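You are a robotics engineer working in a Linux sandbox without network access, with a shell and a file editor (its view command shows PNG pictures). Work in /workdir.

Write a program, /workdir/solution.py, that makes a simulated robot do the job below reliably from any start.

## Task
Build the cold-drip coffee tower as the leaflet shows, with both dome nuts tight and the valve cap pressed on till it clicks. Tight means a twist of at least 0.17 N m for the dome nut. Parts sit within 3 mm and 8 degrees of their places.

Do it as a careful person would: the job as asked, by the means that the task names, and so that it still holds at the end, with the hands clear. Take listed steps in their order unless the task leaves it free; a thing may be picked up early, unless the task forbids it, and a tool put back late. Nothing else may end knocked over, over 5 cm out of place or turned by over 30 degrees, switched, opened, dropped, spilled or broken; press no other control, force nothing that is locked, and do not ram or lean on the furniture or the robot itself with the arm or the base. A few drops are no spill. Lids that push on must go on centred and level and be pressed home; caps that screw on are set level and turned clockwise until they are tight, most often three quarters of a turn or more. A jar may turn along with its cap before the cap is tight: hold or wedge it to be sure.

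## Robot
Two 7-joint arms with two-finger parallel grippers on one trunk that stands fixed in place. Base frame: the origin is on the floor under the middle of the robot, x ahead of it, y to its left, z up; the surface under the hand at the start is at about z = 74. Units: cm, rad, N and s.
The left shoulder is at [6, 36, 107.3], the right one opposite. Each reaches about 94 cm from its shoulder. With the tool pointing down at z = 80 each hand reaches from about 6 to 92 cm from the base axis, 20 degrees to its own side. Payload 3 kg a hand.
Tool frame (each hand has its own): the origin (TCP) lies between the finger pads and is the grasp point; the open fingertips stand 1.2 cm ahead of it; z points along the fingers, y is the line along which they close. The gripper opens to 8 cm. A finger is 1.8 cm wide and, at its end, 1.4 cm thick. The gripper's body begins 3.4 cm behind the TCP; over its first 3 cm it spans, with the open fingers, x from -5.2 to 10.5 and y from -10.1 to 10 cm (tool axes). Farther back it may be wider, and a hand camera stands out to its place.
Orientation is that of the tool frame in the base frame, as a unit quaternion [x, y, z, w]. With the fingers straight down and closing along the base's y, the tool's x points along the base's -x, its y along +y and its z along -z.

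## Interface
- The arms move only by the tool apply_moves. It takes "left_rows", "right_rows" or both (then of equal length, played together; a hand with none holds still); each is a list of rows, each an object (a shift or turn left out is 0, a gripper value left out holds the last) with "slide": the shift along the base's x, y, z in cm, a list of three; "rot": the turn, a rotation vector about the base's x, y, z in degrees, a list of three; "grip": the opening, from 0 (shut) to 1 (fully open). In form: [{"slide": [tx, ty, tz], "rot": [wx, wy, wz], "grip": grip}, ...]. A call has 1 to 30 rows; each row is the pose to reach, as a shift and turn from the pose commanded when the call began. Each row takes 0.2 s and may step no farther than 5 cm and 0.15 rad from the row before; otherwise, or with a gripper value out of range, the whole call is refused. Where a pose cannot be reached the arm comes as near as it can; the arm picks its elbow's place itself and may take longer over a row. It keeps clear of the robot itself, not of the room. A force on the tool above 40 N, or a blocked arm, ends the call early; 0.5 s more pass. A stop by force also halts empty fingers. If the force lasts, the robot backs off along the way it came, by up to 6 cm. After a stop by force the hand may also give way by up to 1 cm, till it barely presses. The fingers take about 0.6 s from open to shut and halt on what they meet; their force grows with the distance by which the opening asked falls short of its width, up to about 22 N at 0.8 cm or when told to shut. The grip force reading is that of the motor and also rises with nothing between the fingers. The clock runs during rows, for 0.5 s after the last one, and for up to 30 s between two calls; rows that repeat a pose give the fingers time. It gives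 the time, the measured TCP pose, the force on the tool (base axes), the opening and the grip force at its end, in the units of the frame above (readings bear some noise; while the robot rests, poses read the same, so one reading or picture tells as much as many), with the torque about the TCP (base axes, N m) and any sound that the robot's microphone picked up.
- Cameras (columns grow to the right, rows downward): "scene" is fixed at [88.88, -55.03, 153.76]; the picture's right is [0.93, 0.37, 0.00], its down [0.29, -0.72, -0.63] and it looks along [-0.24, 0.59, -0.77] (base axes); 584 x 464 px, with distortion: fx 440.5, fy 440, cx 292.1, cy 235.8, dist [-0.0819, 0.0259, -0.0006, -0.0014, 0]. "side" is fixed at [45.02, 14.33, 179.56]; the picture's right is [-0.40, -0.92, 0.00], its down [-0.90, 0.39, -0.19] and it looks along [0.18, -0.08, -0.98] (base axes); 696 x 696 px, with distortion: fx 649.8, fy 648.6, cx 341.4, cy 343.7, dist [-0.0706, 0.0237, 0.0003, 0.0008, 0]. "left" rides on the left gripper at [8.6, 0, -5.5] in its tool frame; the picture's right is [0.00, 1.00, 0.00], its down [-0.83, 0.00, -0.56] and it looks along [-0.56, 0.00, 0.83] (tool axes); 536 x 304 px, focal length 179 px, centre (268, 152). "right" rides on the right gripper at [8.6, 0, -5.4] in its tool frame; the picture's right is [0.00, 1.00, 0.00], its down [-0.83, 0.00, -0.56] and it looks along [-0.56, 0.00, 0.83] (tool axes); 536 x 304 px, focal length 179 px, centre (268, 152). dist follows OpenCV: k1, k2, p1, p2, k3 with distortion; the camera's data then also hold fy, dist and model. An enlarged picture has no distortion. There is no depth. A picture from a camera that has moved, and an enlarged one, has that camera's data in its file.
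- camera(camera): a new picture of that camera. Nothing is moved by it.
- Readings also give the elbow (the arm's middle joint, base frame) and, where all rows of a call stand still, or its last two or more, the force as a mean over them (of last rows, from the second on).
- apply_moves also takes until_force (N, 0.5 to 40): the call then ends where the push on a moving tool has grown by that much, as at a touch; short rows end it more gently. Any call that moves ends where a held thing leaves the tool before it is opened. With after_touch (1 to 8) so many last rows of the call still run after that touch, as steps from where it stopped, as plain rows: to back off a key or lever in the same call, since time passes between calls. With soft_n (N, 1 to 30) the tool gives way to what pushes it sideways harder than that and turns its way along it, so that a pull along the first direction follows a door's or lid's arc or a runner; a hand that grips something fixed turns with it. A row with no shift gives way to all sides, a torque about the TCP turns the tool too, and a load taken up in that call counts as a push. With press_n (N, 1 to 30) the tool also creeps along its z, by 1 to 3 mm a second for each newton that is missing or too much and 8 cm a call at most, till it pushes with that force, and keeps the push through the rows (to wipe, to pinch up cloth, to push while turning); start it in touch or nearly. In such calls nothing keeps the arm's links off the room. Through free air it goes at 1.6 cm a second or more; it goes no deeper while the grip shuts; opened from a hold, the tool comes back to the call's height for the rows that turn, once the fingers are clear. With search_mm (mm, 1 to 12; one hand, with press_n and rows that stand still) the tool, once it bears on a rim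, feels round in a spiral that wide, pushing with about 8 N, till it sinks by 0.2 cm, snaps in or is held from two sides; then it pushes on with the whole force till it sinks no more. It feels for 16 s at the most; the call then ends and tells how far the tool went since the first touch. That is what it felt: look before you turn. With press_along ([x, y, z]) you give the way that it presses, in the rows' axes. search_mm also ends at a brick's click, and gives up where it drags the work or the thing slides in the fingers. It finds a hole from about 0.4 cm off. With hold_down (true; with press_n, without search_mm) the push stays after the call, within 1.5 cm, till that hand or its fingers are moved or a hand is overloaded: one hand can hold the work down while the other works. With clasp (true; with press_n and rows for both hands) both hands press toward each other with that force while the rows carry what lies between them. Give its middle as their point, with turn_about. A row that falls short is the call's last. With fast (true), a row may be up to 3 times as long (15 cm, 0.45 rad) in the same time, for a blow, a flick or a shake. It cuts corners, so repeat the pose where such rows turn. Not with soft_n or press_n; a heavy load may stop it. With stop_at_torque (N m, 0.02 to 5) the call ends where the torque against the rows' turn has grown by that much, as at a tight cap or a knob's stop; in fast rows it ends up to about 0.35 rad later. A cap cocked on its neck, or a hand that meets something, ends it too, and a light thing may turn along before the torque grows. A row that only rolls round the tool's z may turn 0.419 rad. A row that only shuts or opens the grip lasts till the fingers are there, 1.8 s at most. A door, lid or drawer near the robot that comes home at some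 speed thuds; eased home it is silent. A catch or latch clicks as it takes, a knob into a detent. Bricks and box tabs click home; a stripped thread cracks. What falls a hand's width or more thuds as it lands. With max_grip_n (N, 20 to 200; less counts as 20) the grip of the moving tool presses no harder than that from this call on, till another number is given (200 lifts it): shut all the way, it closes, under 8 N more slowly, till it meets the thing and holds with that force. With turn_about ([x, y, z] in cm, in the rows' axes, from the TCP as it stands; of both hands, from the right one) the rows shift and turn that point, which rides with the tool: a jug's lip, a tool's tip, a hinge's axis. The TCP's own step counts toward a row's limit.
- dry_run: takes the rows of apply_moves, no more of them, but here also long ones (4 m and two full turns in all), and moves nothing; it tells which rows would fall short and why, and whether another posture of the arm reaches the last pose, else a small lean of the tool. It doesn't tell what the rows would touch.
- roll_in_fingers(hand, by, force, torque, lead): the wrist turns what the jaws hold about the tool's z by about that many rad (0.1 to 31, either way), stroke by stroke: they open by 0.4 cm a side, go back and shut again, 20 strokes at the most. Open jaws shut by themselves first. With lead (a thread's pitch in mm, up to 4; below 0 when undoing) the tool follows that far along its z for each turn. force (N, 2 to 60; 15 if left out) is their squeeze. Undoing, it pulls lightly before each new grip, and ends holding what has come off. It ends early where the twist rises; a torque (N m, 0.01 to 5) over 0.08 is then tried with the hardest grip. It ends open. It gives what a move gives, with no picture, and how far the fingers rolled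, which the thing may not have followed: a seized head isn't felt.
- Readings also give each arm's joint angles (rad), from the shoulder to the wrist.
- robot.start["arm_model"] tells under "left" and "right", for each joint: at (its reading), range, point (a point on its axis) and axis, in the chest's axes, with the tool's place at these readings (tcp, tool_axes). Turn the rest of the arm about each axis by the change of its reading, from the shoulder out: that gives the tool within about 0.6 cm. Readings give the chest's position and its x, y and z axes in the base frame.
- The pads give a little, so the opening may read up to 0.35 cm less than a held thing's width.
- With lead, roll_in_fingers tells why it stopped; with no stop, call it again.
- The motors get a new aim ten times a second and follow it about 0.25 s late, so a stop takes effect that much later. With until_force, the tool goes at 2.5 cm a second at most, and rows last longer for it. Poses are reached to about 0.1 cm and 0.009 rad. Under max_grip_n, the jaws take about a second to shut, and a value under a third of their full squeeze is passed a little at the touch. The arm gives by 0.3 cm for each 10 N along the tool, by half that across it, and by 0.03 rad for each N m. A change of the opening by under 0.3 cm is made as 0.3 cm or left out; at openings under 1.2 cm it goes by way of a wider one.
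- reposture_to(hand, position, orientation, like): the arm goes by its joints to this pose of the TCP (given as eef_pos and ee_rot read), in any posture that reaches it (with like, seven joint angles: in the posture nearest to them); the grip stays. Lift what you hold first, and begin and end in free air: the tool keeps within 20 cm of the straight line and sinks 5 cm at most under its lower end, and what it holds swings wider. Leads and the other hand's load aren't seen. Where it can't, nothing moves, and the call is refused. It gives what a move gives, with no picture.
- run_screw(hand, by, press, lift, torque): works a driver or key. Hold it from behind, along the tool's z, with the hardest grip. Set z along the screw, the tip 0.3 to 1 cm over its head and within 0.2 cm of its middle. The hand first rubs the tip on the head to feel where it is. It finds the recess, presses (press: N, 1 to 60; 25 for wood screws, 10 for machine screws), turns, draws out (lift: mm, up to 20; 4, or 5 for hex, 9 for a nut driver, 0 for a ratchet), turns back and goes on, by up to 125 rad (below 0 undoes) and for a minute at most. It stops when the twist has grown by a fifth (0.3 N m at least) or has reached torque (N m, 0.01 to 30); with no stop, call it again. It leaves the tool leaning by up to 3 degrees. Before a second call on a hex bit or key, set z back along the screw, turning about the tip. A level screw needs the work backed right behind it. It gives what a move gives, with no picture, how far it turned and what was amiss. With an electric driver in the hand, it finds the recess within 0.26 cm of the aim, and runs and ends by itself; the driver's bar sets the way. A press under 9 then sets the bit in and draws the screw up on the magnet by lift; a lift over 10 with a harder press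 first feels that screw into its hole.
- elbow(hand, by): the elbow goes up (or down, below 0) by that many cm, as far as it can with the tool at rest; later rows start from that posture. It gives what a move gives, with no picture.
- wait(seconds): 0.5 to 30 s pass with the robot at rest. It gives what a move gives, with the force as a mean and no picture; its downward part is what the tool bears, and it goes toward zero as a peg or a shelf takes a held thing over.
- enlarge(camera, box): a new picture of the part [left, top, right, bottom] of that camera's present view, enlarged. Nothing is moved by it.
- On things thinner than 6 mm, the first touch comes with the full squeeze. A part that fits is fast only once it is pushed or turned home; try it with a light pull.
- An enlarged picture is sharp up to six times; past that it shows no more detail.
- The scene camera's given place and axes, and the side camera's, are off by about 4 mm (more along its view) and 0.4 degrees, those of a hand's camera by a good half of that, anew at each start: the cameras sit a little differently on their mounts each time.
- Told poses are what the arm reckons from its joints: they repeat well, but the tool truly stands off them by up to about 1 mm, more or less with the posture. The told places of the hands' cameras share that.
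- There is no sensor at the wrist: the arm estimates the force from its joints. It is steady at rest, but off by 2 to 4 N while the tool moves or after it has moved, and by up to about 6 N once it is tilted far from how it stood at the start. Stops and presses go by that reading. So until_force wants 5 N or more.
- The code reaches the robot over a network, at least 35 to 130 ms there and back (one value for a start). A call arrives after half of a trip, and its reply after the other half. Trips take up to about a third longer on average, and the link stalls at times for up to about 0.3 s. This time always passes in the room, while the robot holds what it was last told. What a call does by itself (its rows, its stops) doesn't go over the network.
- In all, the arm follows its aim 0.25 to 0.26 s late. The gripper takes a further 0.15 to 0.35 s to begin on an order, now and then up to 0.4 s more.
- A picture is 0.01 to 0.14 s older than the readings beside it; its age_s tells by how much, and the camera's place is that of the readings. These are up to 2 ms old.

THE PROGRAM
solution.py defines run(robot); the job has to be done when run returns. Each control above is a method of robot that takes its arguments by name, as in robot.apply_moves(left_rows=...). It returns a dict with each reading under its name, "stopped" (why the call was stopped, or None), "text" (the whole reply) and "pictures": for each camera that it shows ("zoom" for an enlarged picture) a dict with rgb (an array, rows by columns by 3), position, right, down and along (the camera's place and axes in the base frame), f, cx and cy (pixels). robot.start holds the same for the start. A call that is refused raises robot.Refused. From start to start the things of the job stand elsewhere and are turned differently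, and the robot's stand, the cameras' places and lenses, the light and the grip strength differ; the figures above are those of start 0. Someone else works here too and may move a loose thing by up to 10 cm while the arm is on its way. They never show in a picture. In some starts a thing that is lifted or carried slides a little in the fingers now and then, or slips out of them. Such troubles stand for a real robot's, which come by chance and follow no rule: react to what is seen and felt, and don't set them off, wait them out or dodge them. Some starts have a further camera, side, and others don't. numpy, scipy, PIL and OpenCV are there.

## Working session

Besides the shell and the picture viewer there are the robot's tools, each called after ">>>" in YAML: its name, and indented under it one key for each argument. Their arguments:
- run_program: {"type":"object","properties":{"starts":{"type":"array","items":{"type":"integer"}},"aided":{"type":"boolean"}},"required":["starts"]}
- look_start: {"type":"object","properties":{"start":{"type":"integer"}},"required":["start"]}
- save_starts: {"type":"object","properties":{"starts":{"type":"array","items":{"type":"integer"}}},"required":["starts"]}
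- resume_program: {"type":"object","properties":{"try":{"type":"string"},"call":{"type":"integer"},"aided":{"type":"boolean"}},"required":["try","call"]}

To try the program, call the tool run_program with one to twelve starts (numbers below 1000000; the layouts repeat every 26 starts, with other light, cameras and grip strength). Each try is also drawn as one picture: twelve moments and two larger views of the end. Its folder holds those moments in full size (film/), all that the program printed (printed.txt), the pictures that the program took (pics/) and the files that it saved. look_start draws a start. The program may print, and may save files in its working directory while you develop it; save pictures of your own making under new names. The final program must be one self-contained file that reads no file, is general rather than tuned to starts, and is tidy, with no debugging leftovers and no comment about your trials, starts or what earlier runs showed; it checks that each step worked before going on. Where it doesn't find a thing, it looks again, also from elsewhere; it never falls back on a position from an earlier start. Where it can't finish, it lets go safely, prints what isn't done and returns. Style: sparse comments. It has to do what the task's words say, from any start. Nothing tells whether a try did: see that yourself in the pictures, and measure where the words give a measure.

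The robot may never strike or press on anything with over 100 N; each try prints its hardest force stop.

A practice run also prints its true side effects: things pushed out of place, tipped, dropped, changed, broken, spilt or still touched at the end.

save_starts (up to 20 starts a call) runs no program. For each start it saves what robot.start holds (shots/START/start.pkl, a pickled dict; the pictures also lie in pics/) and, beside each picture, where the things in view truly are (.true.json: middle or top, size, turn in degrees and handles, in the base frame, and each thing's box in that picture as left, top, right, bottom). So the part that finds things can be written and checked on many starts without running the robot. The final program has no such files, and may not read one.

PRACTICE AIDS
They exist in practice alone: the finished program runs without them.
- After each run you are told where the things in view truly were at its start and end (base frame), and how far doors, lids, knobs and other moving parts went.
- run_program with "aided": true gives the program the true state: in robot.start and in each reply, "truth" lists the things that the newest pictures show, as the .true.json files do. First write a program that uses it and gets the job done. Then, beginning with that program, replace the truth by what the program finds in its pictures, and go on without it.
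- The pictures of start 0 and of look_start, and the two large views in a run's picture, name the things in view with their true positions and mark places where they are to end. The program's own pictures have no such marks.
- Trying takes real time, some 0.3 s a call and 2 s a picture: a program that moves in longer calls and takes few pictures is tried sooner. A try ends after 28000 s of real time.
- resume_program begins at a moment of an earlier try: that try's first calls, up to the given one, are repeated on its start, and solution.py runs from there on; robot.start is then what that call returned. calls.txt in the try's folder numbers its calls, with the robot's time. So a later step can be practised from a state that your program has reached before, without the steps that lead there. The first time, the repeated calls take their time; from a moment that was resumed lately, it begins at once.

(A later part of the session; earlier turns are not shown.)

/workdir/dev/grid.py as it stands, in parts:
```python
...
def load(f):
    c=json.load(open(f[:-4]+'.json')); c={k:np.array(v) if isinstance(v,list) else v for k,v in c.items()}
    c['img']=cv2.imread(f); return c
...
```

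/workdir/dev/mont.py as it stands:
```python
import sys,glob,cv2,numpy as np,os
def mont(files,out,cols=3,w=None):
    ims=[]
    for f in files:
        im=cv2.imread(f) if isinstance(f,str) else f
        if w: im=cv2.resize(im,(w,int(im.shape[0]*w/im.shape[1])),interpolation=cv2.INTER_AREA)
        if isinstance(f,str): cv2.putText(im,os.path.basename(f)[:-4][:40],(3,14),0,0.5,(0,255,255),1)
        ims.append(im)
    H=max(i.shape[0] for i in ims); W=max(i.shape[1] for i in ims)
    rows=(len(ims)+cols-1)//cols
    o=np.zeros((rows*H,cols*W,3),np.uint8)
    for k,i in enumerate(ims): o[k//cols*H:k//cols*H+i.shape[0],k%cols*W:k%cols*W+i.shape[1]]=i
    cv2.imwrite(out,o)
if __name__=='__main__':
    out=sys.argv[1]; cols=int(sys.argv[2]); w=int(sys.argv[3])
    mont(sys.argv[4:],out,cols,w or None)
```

View /workdir/v/a.png

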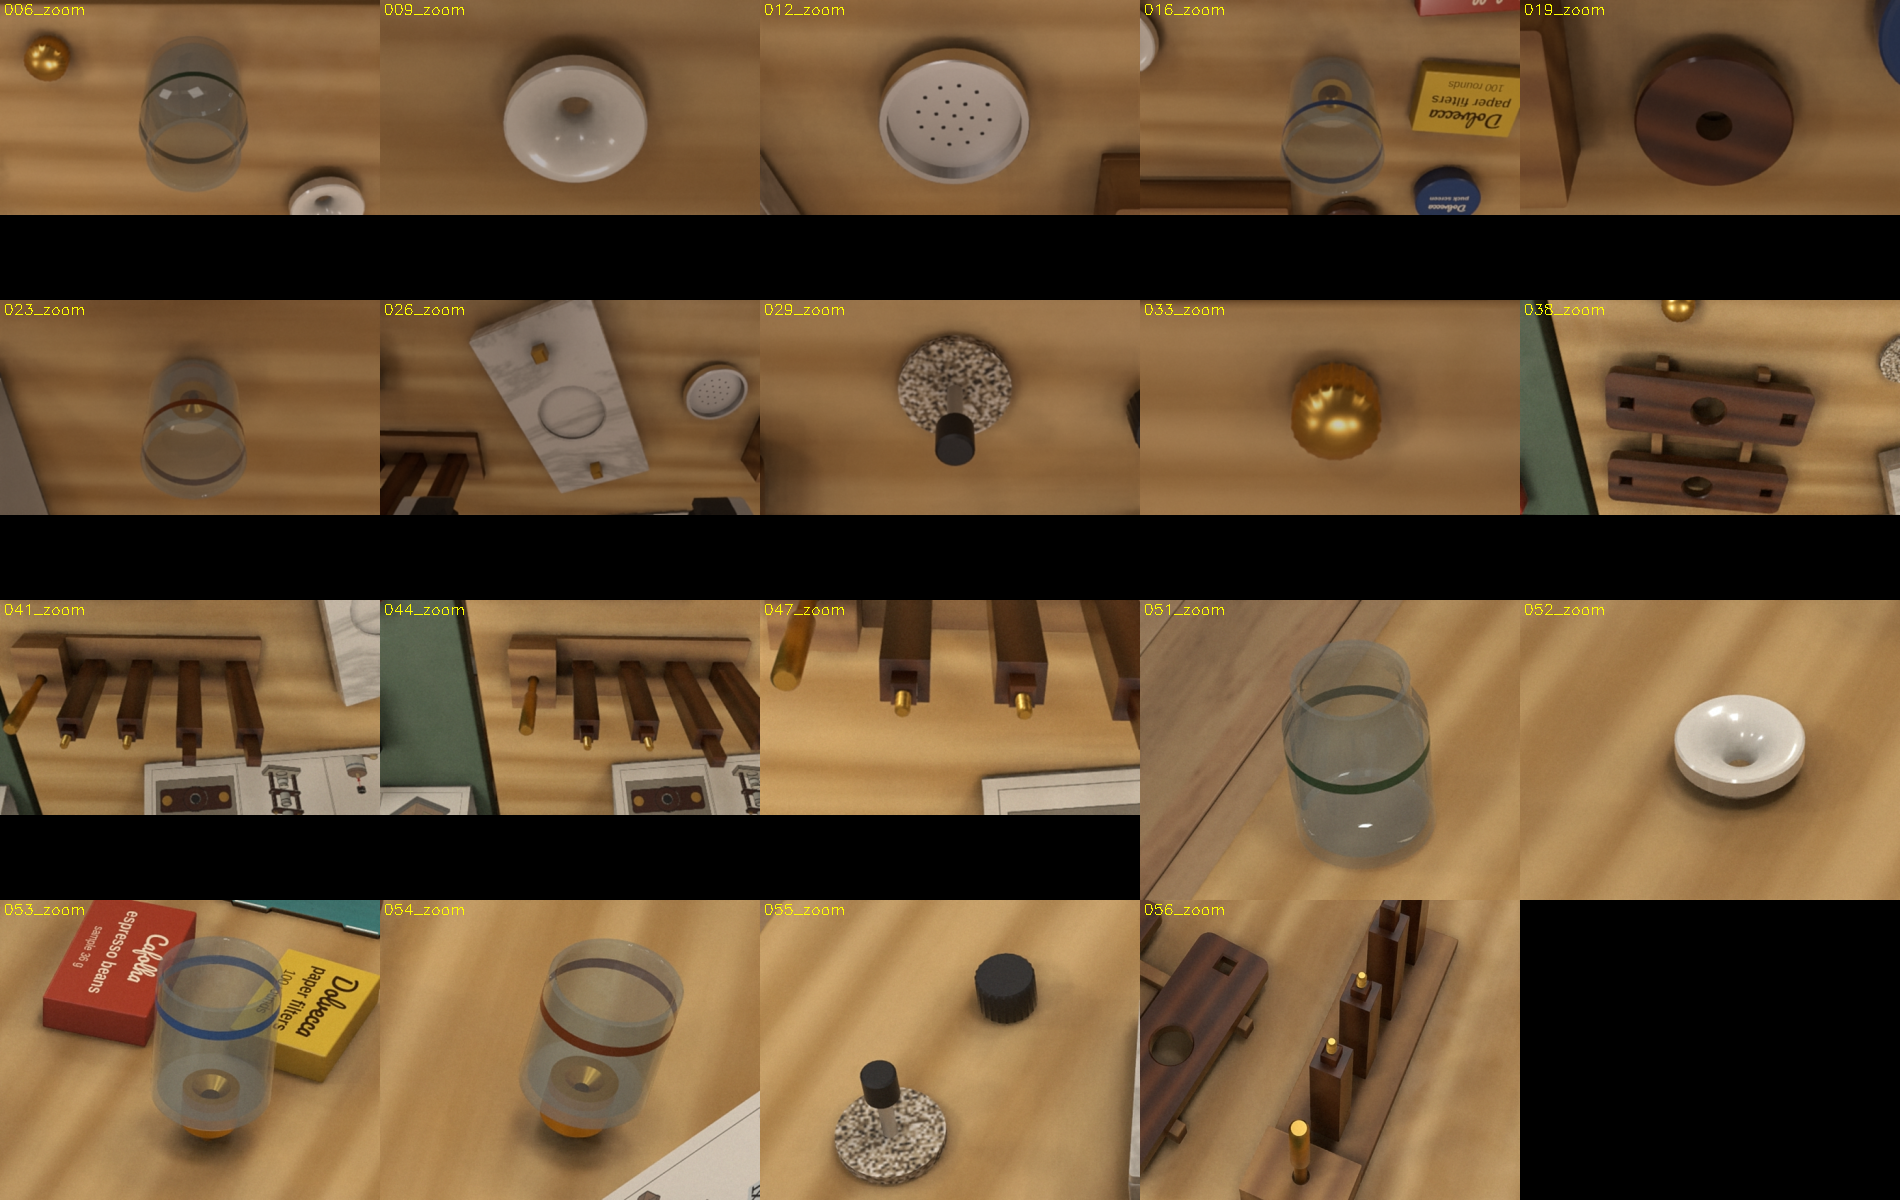

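```bash
cd /workdir; ls; ls dev; wc -l dev/*.py
```

```text
dev
pics
runs
shots
solution.py
start0
v
base0.py
dbg.py
e1.py
e10.py
e2.py
e3.py
e4.py
e5.py
e6.py
e7.py
e8.py
e9.py
grid.py
lib.py
mont.py
p1_geom.py
p2_parts.py
p3_view.py
t1.py
   42 dev/base0.py
   31 dev/dbg.py
   18 dev/e1.py
   38 dev/e10.py
   41 dev/e2.py
   44 dev/e3.py
   30 dev/e4.py
   60 dev/e5.py
   41 dev/e6.py
   49 dev/e7.py
   26 dev/e8.py
   42 dev/e9.py
   21 dev/grid.py
    3 dev/lib.py
   16 dev/mont.py
  133 dev/p1_geom.py
   88 dev/p2_parts.py
  130 dev/p3_view.py
   10 dev/t1.py
  863 total
```

```bash
cd /workdir; cat dev/p1_geom.py dev/p2_parts.py
```

```text
"""Builds the cold-drip coffee tower with two arms. Units: cm, degrees, N."""
from dataclasses import dataclass
from itertools import product

import cv2
import numpy as np
from scipy.spatial.transform import Rotation

TABLE = 74.0
HANDS = ('left', 'right')
X, Y, Z = np.eye(3)
DOWN = np.diag([-1.0, 1.0, -1.0])


class Trouble(Exception):
    """A step did not work out."""


# ---------------------------------------------------------------- geometry

def unit(v):
    return v / (np.linalg.norm(v, axis=-1, keepdims=True) + 1e-12)


def spin(axis, degrees):
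    return Rotation.from_rotvec(np.multiply.outer(np.radians(degrees), axis)).as_matrix()


def pose(p=(0, 0, 0), R=np.eye(3)):
    T = np.zeros(np.broadcast_shapes(np.shape(p)[:-1], np.shape(R)[:-2]) + (4, 4))
    T[..., :3, :3], T[..., :3, 3], T[..., 3, 3] = R, p, 1
    return T


def inverse(T):
    R = np.swapaxes(T[..., :3, :3], -1, -2)
    return pose(-(R @ T[..., :3, 3:])[..., 0], R)


def carry(T, points):
    return np.asarray(points, float) @ np.swapaxes(T[..., :3, :3], -1, -2) + (
        T[..., None, :3, 3] if np.ndim(points) > 1 else T[..., :3, 3])


def shifted(T, by):
    return pose(T[..., :3, 3] + by, T[..., :3, :3])


def turned(T, R, about):
    return pose(R @ (T[:3, 3] - about) + about, R @ T[:3, :3])


def rotvec(R):
    return Rotation.from_matrix(R.reshape(-1, 3, 3)).as_rotvec().reshape(R.shape[:-1])


def difference(A, B):
    """Shift and rotation vector that lead from pose A to pose B."""
    return B[..., :3, 3] - A[..., :3, 3], rotvec(B[..., :3, :3] @ np.swapaxes(A[..., :3, :3], -1, -2))


def between(A, B, share):
    d, w = difference(A, B)
    return pose(A[:3, 3] + np.outer(share, d), Rotation.from_rotvec(np.outer(share, w)).as_matrix() @ A[:3, :3])


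def angle(a, b):
    return np.degrees(np.arccos(np.clip(np.sum(unit(a) * unit(b), -1), -1, 1)))


def yaw_of(T):
    return np.degrees(np.arctan2(T[1, 0], T[0, 0]))


@dataclass(frozen=True)
class Solid:
    """Upright prism with half sides a, b and corner radius r. Its edges say what a picture
    shows of it: t(op), b(ottom), s(ides), or only its o(utline)."""
    a: float
    b: float
    r: float
    z0: float
    z1: float
    tone: str
    edges: str = 'tbs'
    x: float = 0.0
    y: float = 0.0
    holes: tuple = ()

    @property
    def clear(self):
        return self.tone in ('glass', 'green', 'blue', 'red')

    def rim(self, step):
        """Points round the prism, with their outward normals."""
        a, b, points, normals = self.a - self.r, self.b - self.r, [], []
        corners = np.array([[a, b], [-a, b], [-a, -b], [a, -b], [a, b]])
        for k in range(4):
            n = int(np.ceil(self.r * np.pi / 2 / min(step, 0.3 * self.r + 1e-6)))
            m = int(np.ceil(np.abs(corners[k + 1] - corners[k]).sum() / step))
            share = np.r_[np.zeros(n), (np.arange(m) + 0.5) / max(m, 1)]
            phi = np.pi / 2 * (k + np.r_[(np.arange(n) + 0.5) / max(n, 1), np.ones(m)])
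            normals.append(np.c_[np.cos(phi), np.sin(phi)])
            points.append(corners[k] + np.outer(share, corners[k + 1] - corners[k]) + self.r * normals[-1])
        return np.vstack(points) + (self.x, self.y), np.vstack(normals)

    def span(self, eye, rays, grow):
        """Where the rays from the eye enter and leave the prism."""
        sides = 20 if self.r else 4
        phi = np.arange(sides) * 2 * np.pi / sides
        normals = np.vstack([np.c_[np.cos(phi), np.sin(phi), 0 * phi], Z, -Z])
        reach = np.abs(normals[:-2, :2]) @ (self.a - self.r, self.b - self.r) + 0.988 * self.r
        room = np.r_[reach, self.z1, -self.z0] + grow - normals @ (eye - (self.x, self.y, 0))
        rate = rays @ normals.T
        t = room / np.where(np.abs(rate) < 1e-9, 1e-9, rate)
        return np.where(rate <= -1e-9, t, 0).max(1), np.where(rate > -1e-9, t, np.inf).min(1)

    def blocks(self, eye, rays, grow, end=1.0):
        enter, leave = self.span(eye, rays, grow)
        leave = np.minimum(leave, end)
        hit = enter < leave
        for hole in self.holes:
            first, last = hole.span(eye, rays, 0.05)
            hit &= (first > enter) | (last < leave)
        return hit


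def block(a, b, z0, z1, tone, edges='tbs', r=0.0, **more):
    return Solid(a, b, r, z0, z1, tone, edges, **more)


def disc(r, z0, z1, tone, edges='tbs', **more):
    return Solid(r, r, r, z0, z1, tone, edges, **more)


# ---------------------------------------------------------------- the kit

POST_X = 6.8
NOZZLE = (disc(0.35, 0, 0.8, 'brass', 'o'), disc(1.35, 1.15, 2.6, 'brass', 'bs'))
SHAPES = {
    'base': (block(9.5, 5, 0, 2.8, 'white', holes=(disc(3.05, 2.3, 2.8, '', 't'),)),
             block(0.5, 0.5, 2.8, 4.3, 'brass', x=POST_X), block(0.5, 0.5, 2.8, 4.3, 'brass', x=-POST_X)),
    'flask': (disc(2.9, 0.1, 5.6, 'glass', 'bs'), disc(2.92, 4.4, 4.9, 'green', 'tb'),
              disc(2.3, 5.6, 7.8, 'glass', 't')),
    'funnel': (disc(1.95, 0, 0.8, 'white', ''), disc(2.6, 0.85, 1.62, 'white', 'o')),
    'lower post': (block(1, 1, 0, 11.1, 'dark'), block(0.5, 0.5, 11.1, 13.7, 'dark', 'ts')),
    'shelf': (block(8.5, 2.8, 0, 1.2, 'dark', r=0.9, holes=(
        disc(1.46, 0, 1.2, ''), block(0.62, 0.62, 0, 1.2, '', x=POST_X), block(0.62, 0.62, 0, 1.2, '', x=-POST_X))),),
    'glass': NOZZLE + (disc(2.6, 2.6, 8.4, 'glass'), disc(2.62, 7.0, 7.5, 'red', 'tb')),
    'filter': (disc(2.2, 0, 0.6, 'grain', 'o'), disc(0.3, 0.6, 3.1, 'white', ''), disc(0.68, 3.1, 4.5, 'black', 'o')),
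    'sieve': (disc(2.2, 0, 0.6, 'white', ''), disc(2.75, 0.6, 1.5, 'white', holes=(disc(2.45, 0.8, 1.5, '', 't'),))),
    'upper post': (block(1, 1, 0, 10.1, 'dark'), block(0.5, 0.5, 10.1, 11.1, 'dark', 'ts'),
                   disc(0.25, 11.1, 12.2, 'brass', 'ts')),
    'nut': (disc(1.25, 0, 1.35, 'brass', 'o'), disc(0.9, 1.35, 1.62, 'brass', 'o'), disc(0.4, 1.62, 1.8, 'brass', '')),
    'tank': NOZZLE + (disc(2.9, 2.6, 9.6, 'glass'), disc(2.92, 8.0, 8.5, 'blue', 'tb')),
    'needle': (disc(0.4, 0.6, 5.8, 'brass', 's'), disc(0.6, 5.9, 10.8, 'brass', 'ts'), disc(0.15, 0, 0.6, 'brass', '')),
    'lid': (disc(2.52, 0, 0.7, 'dark', 'o', holes=(disc(0.68, 0, 0.7, '', ''),)),
            disc(2.9, 0.7, 1.6, 'dark', holes=(disc(0.68, 0.7, 1.6, '', 't'),))),
    'cap': (disc(1.2, 0, 1.8, 'black'),),
    'holder': (block(8.5, 3.5, 0, 3.5, 'oak', holes=(disc(1.45, 0, 3.5, '', 't', x=4.6),
                                                     disc(1.45, 0, 3.5, '', 't', x=-4.6))),),
    'rest': (block(0.5, 7.85, 0, 1.4, 'oak', x=4.1), block(0.5, 7.85, 0, 1.4, 'oak', x=-4.1)),
    'rack': (block(11.3, 3.2, 0, 1.0, 'oak'), block(2.1, 3.2, 1.0, 3.5, 'oak', x=9.2)),
}


class Body:
    def __init__(self, kind, T=None, solids=None):
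        self.kind, self.T = kind, T
        self.solids = solids or SHAPES[kind]
        self.height = max(s.z1 for s in self.solids)
        self.width = max(np.hypot(abs(s.x) + s.a - s.r, abs(s.y) + s.b - s.r) + s.r for s in self.solids)
        self.radius = np.hypot(self.width, self.height / 2)

    def at(self, T):
        return Body(self.kind, T, self.solids)

    @property
    def centre(self):
        return carry(self.T, Z * self.height / 2)

    def hides(self, eye, points, grow=-0.04, end=1.0, glass=False):
        back = inverse(self.T)
        eye, hit = carry(back, eye), np.zeros(len(points), bool)
        rays = carry(back, points) - eye
        middle = Z * self.height / 2 - eye
        near = np.linalg.norm(np.cross(unit(rays), middle), axis=1) < self.radius + 0.5
        if near.any():
            for solid in self.solids:
                if glass or not solid.clear:
                    hit[near] |= solid.blocks(eye, rays[near], grow, end)
        return hit

    def edges(self, eye, step):
        """The edges seen from the eye: points, outward directions, tones, and which lie on the outline."""
        local, found = carry(inverse(self.T), eye), []

        def add(s, points, along, middle):
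            out = unit(np.cross(along, points - local))
            out *= np.sign(np.sum(out * (points - middle), 1, keepdims=True) + 1e-9)
            found.append((points, out, np.full(len(points), s.tone, 'U5'), np.full(len(points), s.edges == 'o')))

        for s in self.solids + tuple(hole for s in self.solids for hole in s.holes):
            middle, (xy, normal) = np.array([s.x, s.y, (s.z0 + s.z1) / 2]), s.rim(step)
            for letter, z in (('t', s.z1), ('b', s.z0)):
                if letter in s.edges or s.edges == 'o':
                    add(s, np.c_[xy, np.full(len(xy), z)], np.c_[-normal[:, 1], normal[:, 0], 0 * xy[:, 0]], middle)
            if ('s' in s.edges or s.edges == 'o') and s.r in (0, s.a):
                feet = np.array(list(product((s.a, -s.a), (s.b, -s.b))))
                if s.r:
                    to = local[:2] - middle[:2]
                    phi = np.arctan2(to[1], to[0]) + np.array([1, -1]) * np.arccos(s.r / max(s.r, np.hypot(*to)))
                    feet = s.r * np.c_[np.cos(phi), np.sin(phi)]
                seen = (s.z1 - s.z0) * max(np.sin(np.radians(angle(local - middle, Z))), 0.2)
                zs = np.linspace(s.z0, s.z1, 2 * int(np.ceil(seen / step)) + 1)[1::2]
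                add(s, np.array([[x + s.x, y + s.y, z] for x, y in feet for z in zs]), Z, middle)
        points, out, tone, smooth = (np.concatenate(part) for part in zip(*found))
        points, out = carry(self.T, points), out @ self.T[:3, :3].T
        outline = ~self.hides(eye, points + 0.05 * out, 0, np.inf, glass=True)
        keep = (outline | ~smooth) & ~self.hides(eye, points)
        return points[keep], out[keep], tone[keep], outline[keep]
```

```bash
cd /workdir; cat dev/p3_view.py dev/dbg.py dev/lib.py dev/t1.py
```

```text
# ---------------------------------------------------------------- pictures

def sample(image, uv):
    flat = np.ascontiguousarray(uv, np.float32).reshape(-1, 2)
    rows = np.vstack([flat, np.zeros((-len(flat) % 1024, 2), np.float32)]).reshape(-1, 1024, 2)
    values = cv2.remap(image, rows, None, cv2.INTER_LINEAR)
    return values.reshape((-1,) + image.shape[2:])[:len(flat)].reshape(uv.shape[:-1] + image.shape[2:])


def blur(image, sigma):
    return cv2.GaussianBlur(image, (0, 0), sigma)


class View:
    """A picture as log brightness and two log colour ratios, with its camera."""

    def __init__(self, picture, mount=np.eye(4), screens=()):
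        red, green, blue = np.moveaxis(np.log(picture['rgb'].astype(np.float32) + 16), 2, 0)
        self.image = np.dstack([green, 2 * (red - green), 2 * (blue - green)])
        self.told = pose(picture['position'], np.array([picture[k] for k in ('right', 'down', 'along')]).T)
        self.T = self.told @ mount
        self.f, self.centre = picture['f'], np.array([picture['cx'], picture['cy']]) - 0.5
        self.size = np.array(self.image.shape[1::-1])
        self.screens, self.cache = screens, {}

    @property
    def eye(self):
        return self.T[:3, 3]

    def project(self, points):
        local = (points - self.eye) @ self.T[:3, :3]
        return self.centre + self.f * local[..., :2] / np.maximum(local[..., 2:], 1e-3)

    def shows(self, uv, margin=3):
        return np.all((uv > margin) & (uv < self.size - 1 - margin), -1)

    def scale(self, point):
        return self.f / max((point - self.eye) @ self.T[:3, 2], 1e-3)

    def on_plane(self, uv, z):
        rays = np.insert((uv - self.centre) / self.f, 2, 1, -1) @ self.T[:3, :3].T
        return self.eye + rays * (z - self.eye[2]) / np.minimum(rays[..., 2:], -1e-3)

    def edges(self, body, others, step):
        """The body's edges that this picture shows, with their pixels and normals in the picture."""
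        points, out, tone, outline = body.edges(self.eye, step)
        uv = self.project(points)
        keep = self.shows(uv)
        for other, grow in [(o, -0.04) for o in others] + [(o, 0.15) for o in self.screens]:
            keep &= ~other.hides(self.eye, points, grow)
        along = np.cross(out, unit(points - self.eye))
        tangent = unit(self.project(points + 0.01 * along) - uv)
        normal = tangent[:, ::-1] * (1, -1)
        normal *= np.sign(np.sum(normal * (self.project(points + 0.01 * out) - uv), 1, keepdims=True))
        return points[keep], uv[keep], normal[keep], tone[keep], outline[keep]

    def slopes(self, uv, normal, reach, sigma):
        """Strength of the colour change along each normal, pixel by pixel."""
        if sigma not in self.cache:
            self.cache[sigma] = blur(self.image, sigma)
        steps = np.arange(-reach - 1, reach + 2)
        line = uv[:, None] + steps[:, None] * normal[:, None]
        side = 1.5 * normal[:, None, ::-1] * (1, -1)
        values = sum(sample(self.cache[sigma], np.clip(line + k * side, 0, self.size - 1)) for k in (-1, 0, 1)) / 3
        return np.linalg.norm(values[:, 2:] - values[:, :-2], axis=2) * sigma


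def nearest_edges(slopes, guess, width):
    """Per line: where the most telling edge near the guess lies, and how far to trust it."""
    reach = slopes.shape[1] // 2
    steps = np.arange(1 - reach, reach)
    left, middle, right = slopes[:, :-2], slopes[:, 1:-1], slopes[:, 2:]
    strength = middle ** 2 / (middle ** 2 + 0.09 ** 2) * ((middle >= left) & (middle > right))
    where = steps + 0.5 * (left - right) / np.minimum(left - 2 * middle + right, -1e-6)
    trust = strength * np.exp(-0.5 * ((where - guess[:, None]) / width[:, None]) ** 2)
    best = np.arange(len(slopes)), np.argmax(trust * (1 + middle), 1)
    return where[best], trust[best]


def pixel_rates(view, points, normal, motions):
    """How far edge points move along their normals for each motion (turn, shift about the origin)."""
    moved = points[None] + 1e-3 * (np.cross(motions[:, None, :3], points[None]) + motions[:, None, 3:])
    return 1e3 * np.sum((view.project(moved) - view.project(points)) * normal, 2).T


def motions_at(point, turns=(), shifts=()):
    """Small motions, each one standard deviation long: turns in degrees about the point, and shifts."""
    return np.array([np.r_[np.radians(w), np.cross(point, np.radians(w))] for w in turns]
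                    + [np.r_[0, 0, 0, d] for d in shifts])


def moved_by(T, motion):
    steps = 8
    step = pose(motion[3:] / steps + np.cross(motion[:3], motion[3:]) / (2 * steps ** 2),
                Rotation.from_rotvec(motion[:3] / steps).as_matrix())
    return np.linalg.matrix_power(step, steps) @ T


def solve_edges(rates, slopes, scale, start, reach):
    """Robust fit of the motions to the edges; the motions count in standard deviations."""
    step = np.zeros(rates.shape[1])
    for width in np.geomspace(reach, 0.035, 7):
        width = np.maximum(width * scale, 0.8)
        where, trust = nearest_edges(slopes, rates @ step, width)
        weight = trust / np.maximum(0.12 * scale, 1.5 * width) ** 2
        normal = rates.T @ (rates * weight[:, None]) + np.eye(len(step))
        step = np.linalg.solve(normal, rates.T @ (weight * where) - start)
    return step, trust


def fit(bodies, views, others, motions, reach=0.25):
    """Moves the bodies as one till their edges lie on those in the pictures. Gives the share that does."""
    total, share = np.zeros(len(motions)), 0.0
    for reach in (reach, min(reach, 0.12)):
        rows = []
        for view, body in product(views, bodies):
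            scale = view.scale(body.centre)
            points, uv, normal, _, _ = view.edges(body, others + [b for b in bodies if b is not body], 0.2)
            if len(points):
                slopes = view.slopes(uv, normal, 30, 1.4 if scale > 25 else 0.9)
                rows.append((pixel_rates(view, points, normal, motions), slopes, np.full(len(points), scale)))
        if not rows:
            return 0.0
        step, trust = solve_edges(*(np.concatenate(part) for part in zip(*rows)), total, reach)
        total, share = total + step, trust.mean()
        for body in bodies:
            body.T = moved_by(body.T, step @ motions)
    return share
import glob,pickle,json,sys,os,time
sys.path.insert(0,'/workdir/dev')
from mont import mont
def load_data(s):
    f=[g for g in glob.glob(f'/workdir/runs/*_start{s}/data.pkl') if int(os.path.basename(os.path.dirname(g))[:3]) in (8,16,17)][0]
    return pickle.load(open(f,'rb'))
NAMES={'tower base':'base','coffee flask':'flask','flask funnel':'funnel','tower shelf':'shelf','brew glass':'glass','filter disc':'filter','drip sieve':'sieve','dome nut':'nut','water tank':'tank','valve needle':'needle','tank lid':'lid'}
def truth(s):
    o={}
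    for f in sorted(glob.glob(f'/workdir/shots/{s}/pics/*.true.json')):
        d=json.load(open(f))
        for t in d: o[(t['name'],tuple(t['centre']))]=t
    return list(o.values())
def true_body(t):
    b=Body(NAMES.get(t['name'],t['name'])); b.T=pose(np.array(t['centre'])-Z*b.height/2,spin(Z,t['yaw'])); b.tilt=t['tilt']; return b
def loadpic(f):
    c=json.load(open(f[:-4]+'.json')); c['rgb']=cv2.imread(f)[...,::-1].copy(); return c
def rgb_of(view):
    g,r,b=np.moveaxis(view.image,2,0); return np.clip(np.exp(np.dstack([g+b/2,g,g+r/2]))-16,0,255).astype(np.uint8)
def overlay(view,bodies,others=(),k=2,img=None,step=0.25,crop=None):
    im=rgb_of(view) if img is None else img
    im=cv2.resize((255*(im/255.)**.75).astype(np.uint8),None,fx=k,fy=k,interpolation=cv2.INTER_CUBIC)
    al=[]
    for b in bodies:
        P,uv,n,tone,o=view.edges(b,[x for x in list(others)+list(bodies) if x is not b],step); al.append(uv)
        for p,oo in zip((uv+.5)*k-.5,o): cv2.circle(im,(int(p[0]*16),int(p[1]*16)),14,(0,255,0) if oo else (255,255,0),-1,cv2.LINE_AA,4)
    if crop is not None and len(np.vstack(al)):
        a=np.vstack(al); lo=np.maximum((a.min(0)-crop)*k,0).astype(int); hi=((a.max(0)+crop)*k).astype(int); im=im[lo[1]:hi[1],lo[0]:hi[0]]
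    return np.ascontiguousarray(im)
def fitsize(im,w,h):
    s=min(w/im.shape[1],h/im.shape[0]); return cv2.resize(im,None,fx=s,fy=s,interpolation=cv2.INTER_AREA if s<1 else cv2.INTER_CUBIC)
import glob
for _f in sorted(glob.glob('/workdir/dev/p[0-9]_*.py'))+['/workdir/dev/dbg.py']: exec(compile(open(_f).read(),_f,'exec'))
np.set_printoptions(precision=2,suppress=True,linewidth=170)
exec(open('/workdir/dev/lib.py').read())
B=[true_body(t) for t in truth(0)]
ims=[]
for f in sorted(glob.glob('runs/003_start0/pics/*zoom.png'))[:13]:
    v=View(loadpic(f))
    b=min(B,key=lambda b:np.linalg.norm(v.project(b.centre)-v.size/2)); b=b.at(b.T.copy()); c0=b.centre
    t=time.time(); sh=fit([b],[v],[o for o in B if np.linalg.norm(o.centre-c0)>.1],motions_at(b.centre,[Z*2],[X*.5,Y*.5,Z*.2]),.3)
    print(f[-12:],b.kind,b.centre-c0,round(sh,2),round(time.time()-t,3))
    ims.append(fitsize(overlay(v,[b],k=3,crop=12),470,400))
mont(ims[:12],'v/a.png',4)
```

```bash
cd /workdir; python3 - <<'E'
import json
d=json.load(open('shots/0/pics/000_scene.true.json')) if __import__('os').path.exists('shots/0/pics/000_scene.true.json') else None
print(type(d), (list(d.keys()) if isinstance(d,dict) else None))
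print(json.dumps(d)[:900])
E
ls shots/0/pics; cat dev/mont.py; cat dev/base0.py dev/e6.py
```

```text
<class 'dict'> ['time_s', 'things']
{"time_s": 0.0, "things": [{"name": "tower base", "centre": [70.5, -0.6, 76.1], "size": [19.0, 10.0, 4.3], "yaw": 21.0, "tilt": 0, "foot_top_z": [74.0, 78.3], "box": [266, 238, 356, 282]}, {"name": "lower post", "centre": [77.8, -12.9, 81.8], "size": [2.0, 2.0, 13.7], "yaw": -91.0, "tilt": 0, "foot_top_z": [75.0, 88.7], "box": [318, 278, 333, 324]}, {"name": "upper post", "centre": [77.6, -22.1, 81.1], "size": [2.0, 2.0, 12.2], "yaw": -91.0, "tilt": 0, "foot_top_z": [75.0, 87.2], "box": [299, 327, 314, 364]}, {"name": "tower shelf", "centre": [57.0, -25.2, 76.0], "size": [17.0, 5.6, 1.2], "yaw": -97.0, "tilt": 0, "foot_top_z": [75.4, 76.6], "box": [162, 293, 236, 376]}, {"name": "lower post", "centre": [77.7, -17.5, 81.8], "size": [2.0, 2.0, 13.7], "yaw": -91.0, "tilt": 0, "foot_top_z": [75.0, 88.7], "box": [308, 298, 324, 344]}, {"name": "upper post", "centre": [77.5, -26.7, 81.1], "siz
000_left.json
000_left.png
000_left.true.json
000_right.json
000_right.png
000_right.true.json
000_scene.json
000_scene.png
000_scene.true.json
000_side.json
000_side.png
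000_side.true.json
import sys,glob,cv2,numpy as np,os
def mont(files,out,cols=3,w=None):
    ims=[]
    for f in files:
        im=cv2.imread(f) if isinstance(f,str) else f
        if w: im=cv2.resize(im,(w,int(im.shape[0]*w/im.shape[1])),interpolation=cv2.INTER_AREA)
        if isinstance(f,str): cv2.putText(im,os.path.basename(f)[:-4][:40],(3,14),0,0.5,(0,255,255),1)
        ims.append(im)
    H=max(i.shape[0] for i in ims); W=max(i.shape[1] for i in ims)
    rows=(len(ims)+cols-1)//cols
    o=np.zeros((rows*H,cols*W,3),np.uint8)
    for k,i in enumerate(ims): o[k//cols*H:k//cols*H+i.shape[0],k%cols*W:k%cols*W+i.shape[1]]=i
    cv2.imwrite(out,o)
if __name__=='__main__':
    out=sys.argv[1]; cols=int(sys.argv[2]); w=int(sys.argv[3])
    mont(sys.argv[4:],out,cols,w or None)
import numpy as np, time, pickle
from scipy.spatial.transform import Rotation as Rot
DOWN=np.diag([-1.,1,-1])
def rz(a): return Rot.from_euler('z',a,degrees=True).as_matrix()
def ry(a): return Rot.from_euler('y',a,degrees=True).as_matrix()
def rx(a): return Rot.from_euler('x',a,degrees=True).as_matrix()
CAM_P=np.array([8.6,0,-5.5]); CAM_A=np.array([-0.562,0,0.827])
class Bot:
    def __init__(s,robot):
        s.r=robot; s.st=dict(robot.start)
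    def up(s,r):
        s.st.update({k:v for k,v in r.items()}); return r
    def pose(s,h): return np.array(s.st[h+'_eef_pos']),Rot.from_quat(s.st[h+'_ee_rot']).as_matrix()
    def move(s,h,p=None,R=None,grip=None,step=4.0,**kw):
        p0,R0=s.pose(h)
        p=p0 if p is None else np.array(p,float); R=R0 if R is None else R
        d=p-p0; w=Rot.from_matrix(R@R0.T).as_rotvec()
        n=max(1,int(np.ceil(max(np.linalg.norm(d)/step,np.linalg.norm(w)/0.14))))
        if n>30:
            s.move(h,p0+d/2,Rot.from_rotvec(w/2).as_matrix()@R0,grip,step,**kw); p0,R0=s.pose(h); d=p-p0; w=Rot.from_matrix(R@R0.T).as_rotvec(); n=30
        rows=[{'slide':list(map(float,d*(i+1)/n)),'rot':list(map(float,np.degrees(w)*(i+1)/n))} for i in range(n)]
        if grip is not None:
            for r in rows: r['grip']=grip
        r=s.up(s.r.apply_moves(**{h+'_rows':rows},**kw))
        if r['stopped']: print('STOP',r['stopped'])
        if r['stopped'] and not kw: raise RuntimeError('stop')
        return r
    def grip(s,h,g,**kw):
        return s.up(s.r.apply_moves(**{h+'_rows':[{'grip':g}]},**kw))
    def zoom(s,cam,pt,half):
        c=s.r.camera(camera=cam)['pictures'][cam]
        return s.zoomc(cam,c,pt,half)
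    def zoomc(s,cam,c,pt,half):
        d=np.array(pt)-c['position']; z=d@c['along']
        u=c['cx']+c['f']*(d@c['right'])/z; v=c['cy']+c['f']*(d@c['down'])/z
        k=half*c['f']/z
        H,W=c['rgb'].shape[:2]
        return s.r.enlarge(camera=cam,box=[max(0,u-k),max(0,v-k),min(W,u+k),min(H,v+k)])['pictures']['zoom']
    def aim(s,h,pt,dist,yaw=0,pitch=0):
        R=rz(yaw)@ry(-pitch)@DOWN
        p=np.array(pt)-R@CAM_A*dist-R@CAM_P
        return s.move(h,p,R)
def run(robot):
    b=Bot(robot); log=[]; path=[]
    def both(pl,Rl,pr,Rr):
        rows={}
        D={}
        for h,p,R in(('left',pl,Rl),('right',pr,Rr)):
            p0,R0=b.pose(h); D[h]=(np.array(p)-p0,Rot.from_matrix(R@R0.T).as_rotvec())
        n=int(max(max(np.linalg.norm(d)/4.5,np.linalg.norm(w)/.14) for d,w in D.values()))+1
        b.up(robot.apply_moves(**{h+'_rows':[{'slide':list(d*min(1,(i+1)/n)),'rot':list(np.degrees(w)*min(1,(i+1)/n))} for i in range(n+1)] for h,(d,w) in D.items()}))
        note('both')
    def note(tag): path.append((tag,{k:v for k,v in b.st.items() if k.startswith(('left','right','clock','chest'))}))
    def shot(h,box,tag):
        r=robot.enlarge(camera=h,box=box); z=r['pictures']['zoom']
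        log.append(dict(z,hand=h,tag=tag,tool=(b.st[h+'_eef_pos'],b.st[h+'_ee_rot']),q=b.st[h+'_joint angles']))
    def full(h,tag):
        r=robot.camera(camera=h); z=r['pictures'][h]
        log.append(dict(z,hand=h,tag=tag,tool=(b.st[h+'_eef_pos'],b.st[h+'_ee_rot']),q=b.st[h+'_joint angles']))
        return z
    note('start')
    for k,(pl,pr) in enumerate((((46,40),(46,-8)),((46,8),(46,-42)),((64,26),(64,-26)))):
        both([*pl,112],DOWN,[*pr,112],DOWN)
        for h in('left','right'):
            full(h,'wide%d'%k)
            for u in(90,268):
                for v in(0,101): shot(h,[u,v,u+178,v+101],'survey%d'%k)
    B=[t for t in robot.start['truth'] if t['name']=='tower base'][0]['centre']
    B=np.array([B[0],B[1],76.8])
    for h,sg in(('left',1),('right',-1)):
        if sg==1: both([B[0]-5,B[1]+10,110],DOWN,[44,-46,112],DOWN)
        else: both([44,46,112],DOWN,[B[0]-5,B[1]-10,110],DOWN)
        for k,(z,yaw,pitch) in enumerate(((96,50,0),(96,-40,0),(96,-130,0),(108,-90,0),(108,0,0),(98,0,25))):
            R=rz(sg*yaw)@ry(-pitch)@DOWN
            b.move(h,[B[0]-pitch*.5,B[1],z],R); note(h)
            c=full(h,'calwide%d'%k)
            note(h)
            P=B+(rz([t for t in robot.start['truth'] if t['name']=='tower base'][0]['yaw'])@np.array([[a*10.3,e*5.8,zz] for a in(-1,1) for e in(-1,1) for zz in(-2.8,1)]).T).T
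            d=P-c['position']; zz=d@c['along']; u=c['cx']+c['f']*(d@c['right'])/zz; v=c['cy']+c['f']*(d@c['down'])/zz
            shot(h,[max(0,u.min()),max(0,v.min()),min(536,u.max()),min(304,v.max())],'cal%d'%k)
    t=time.time()
    b.up(robot.reposture_to(hand='right',position=[50,-35,110],orientation=[0,1,0,0],like=[0,0,0,2.2,0,1.0,0])); note('repost'); print(b.st['text'][-700:],time.time()-t)
    pickle.dump(dict(log=log,path=path,start={k:v for k,v in robot.start.items()}),open('data.pkl','wb'))
```

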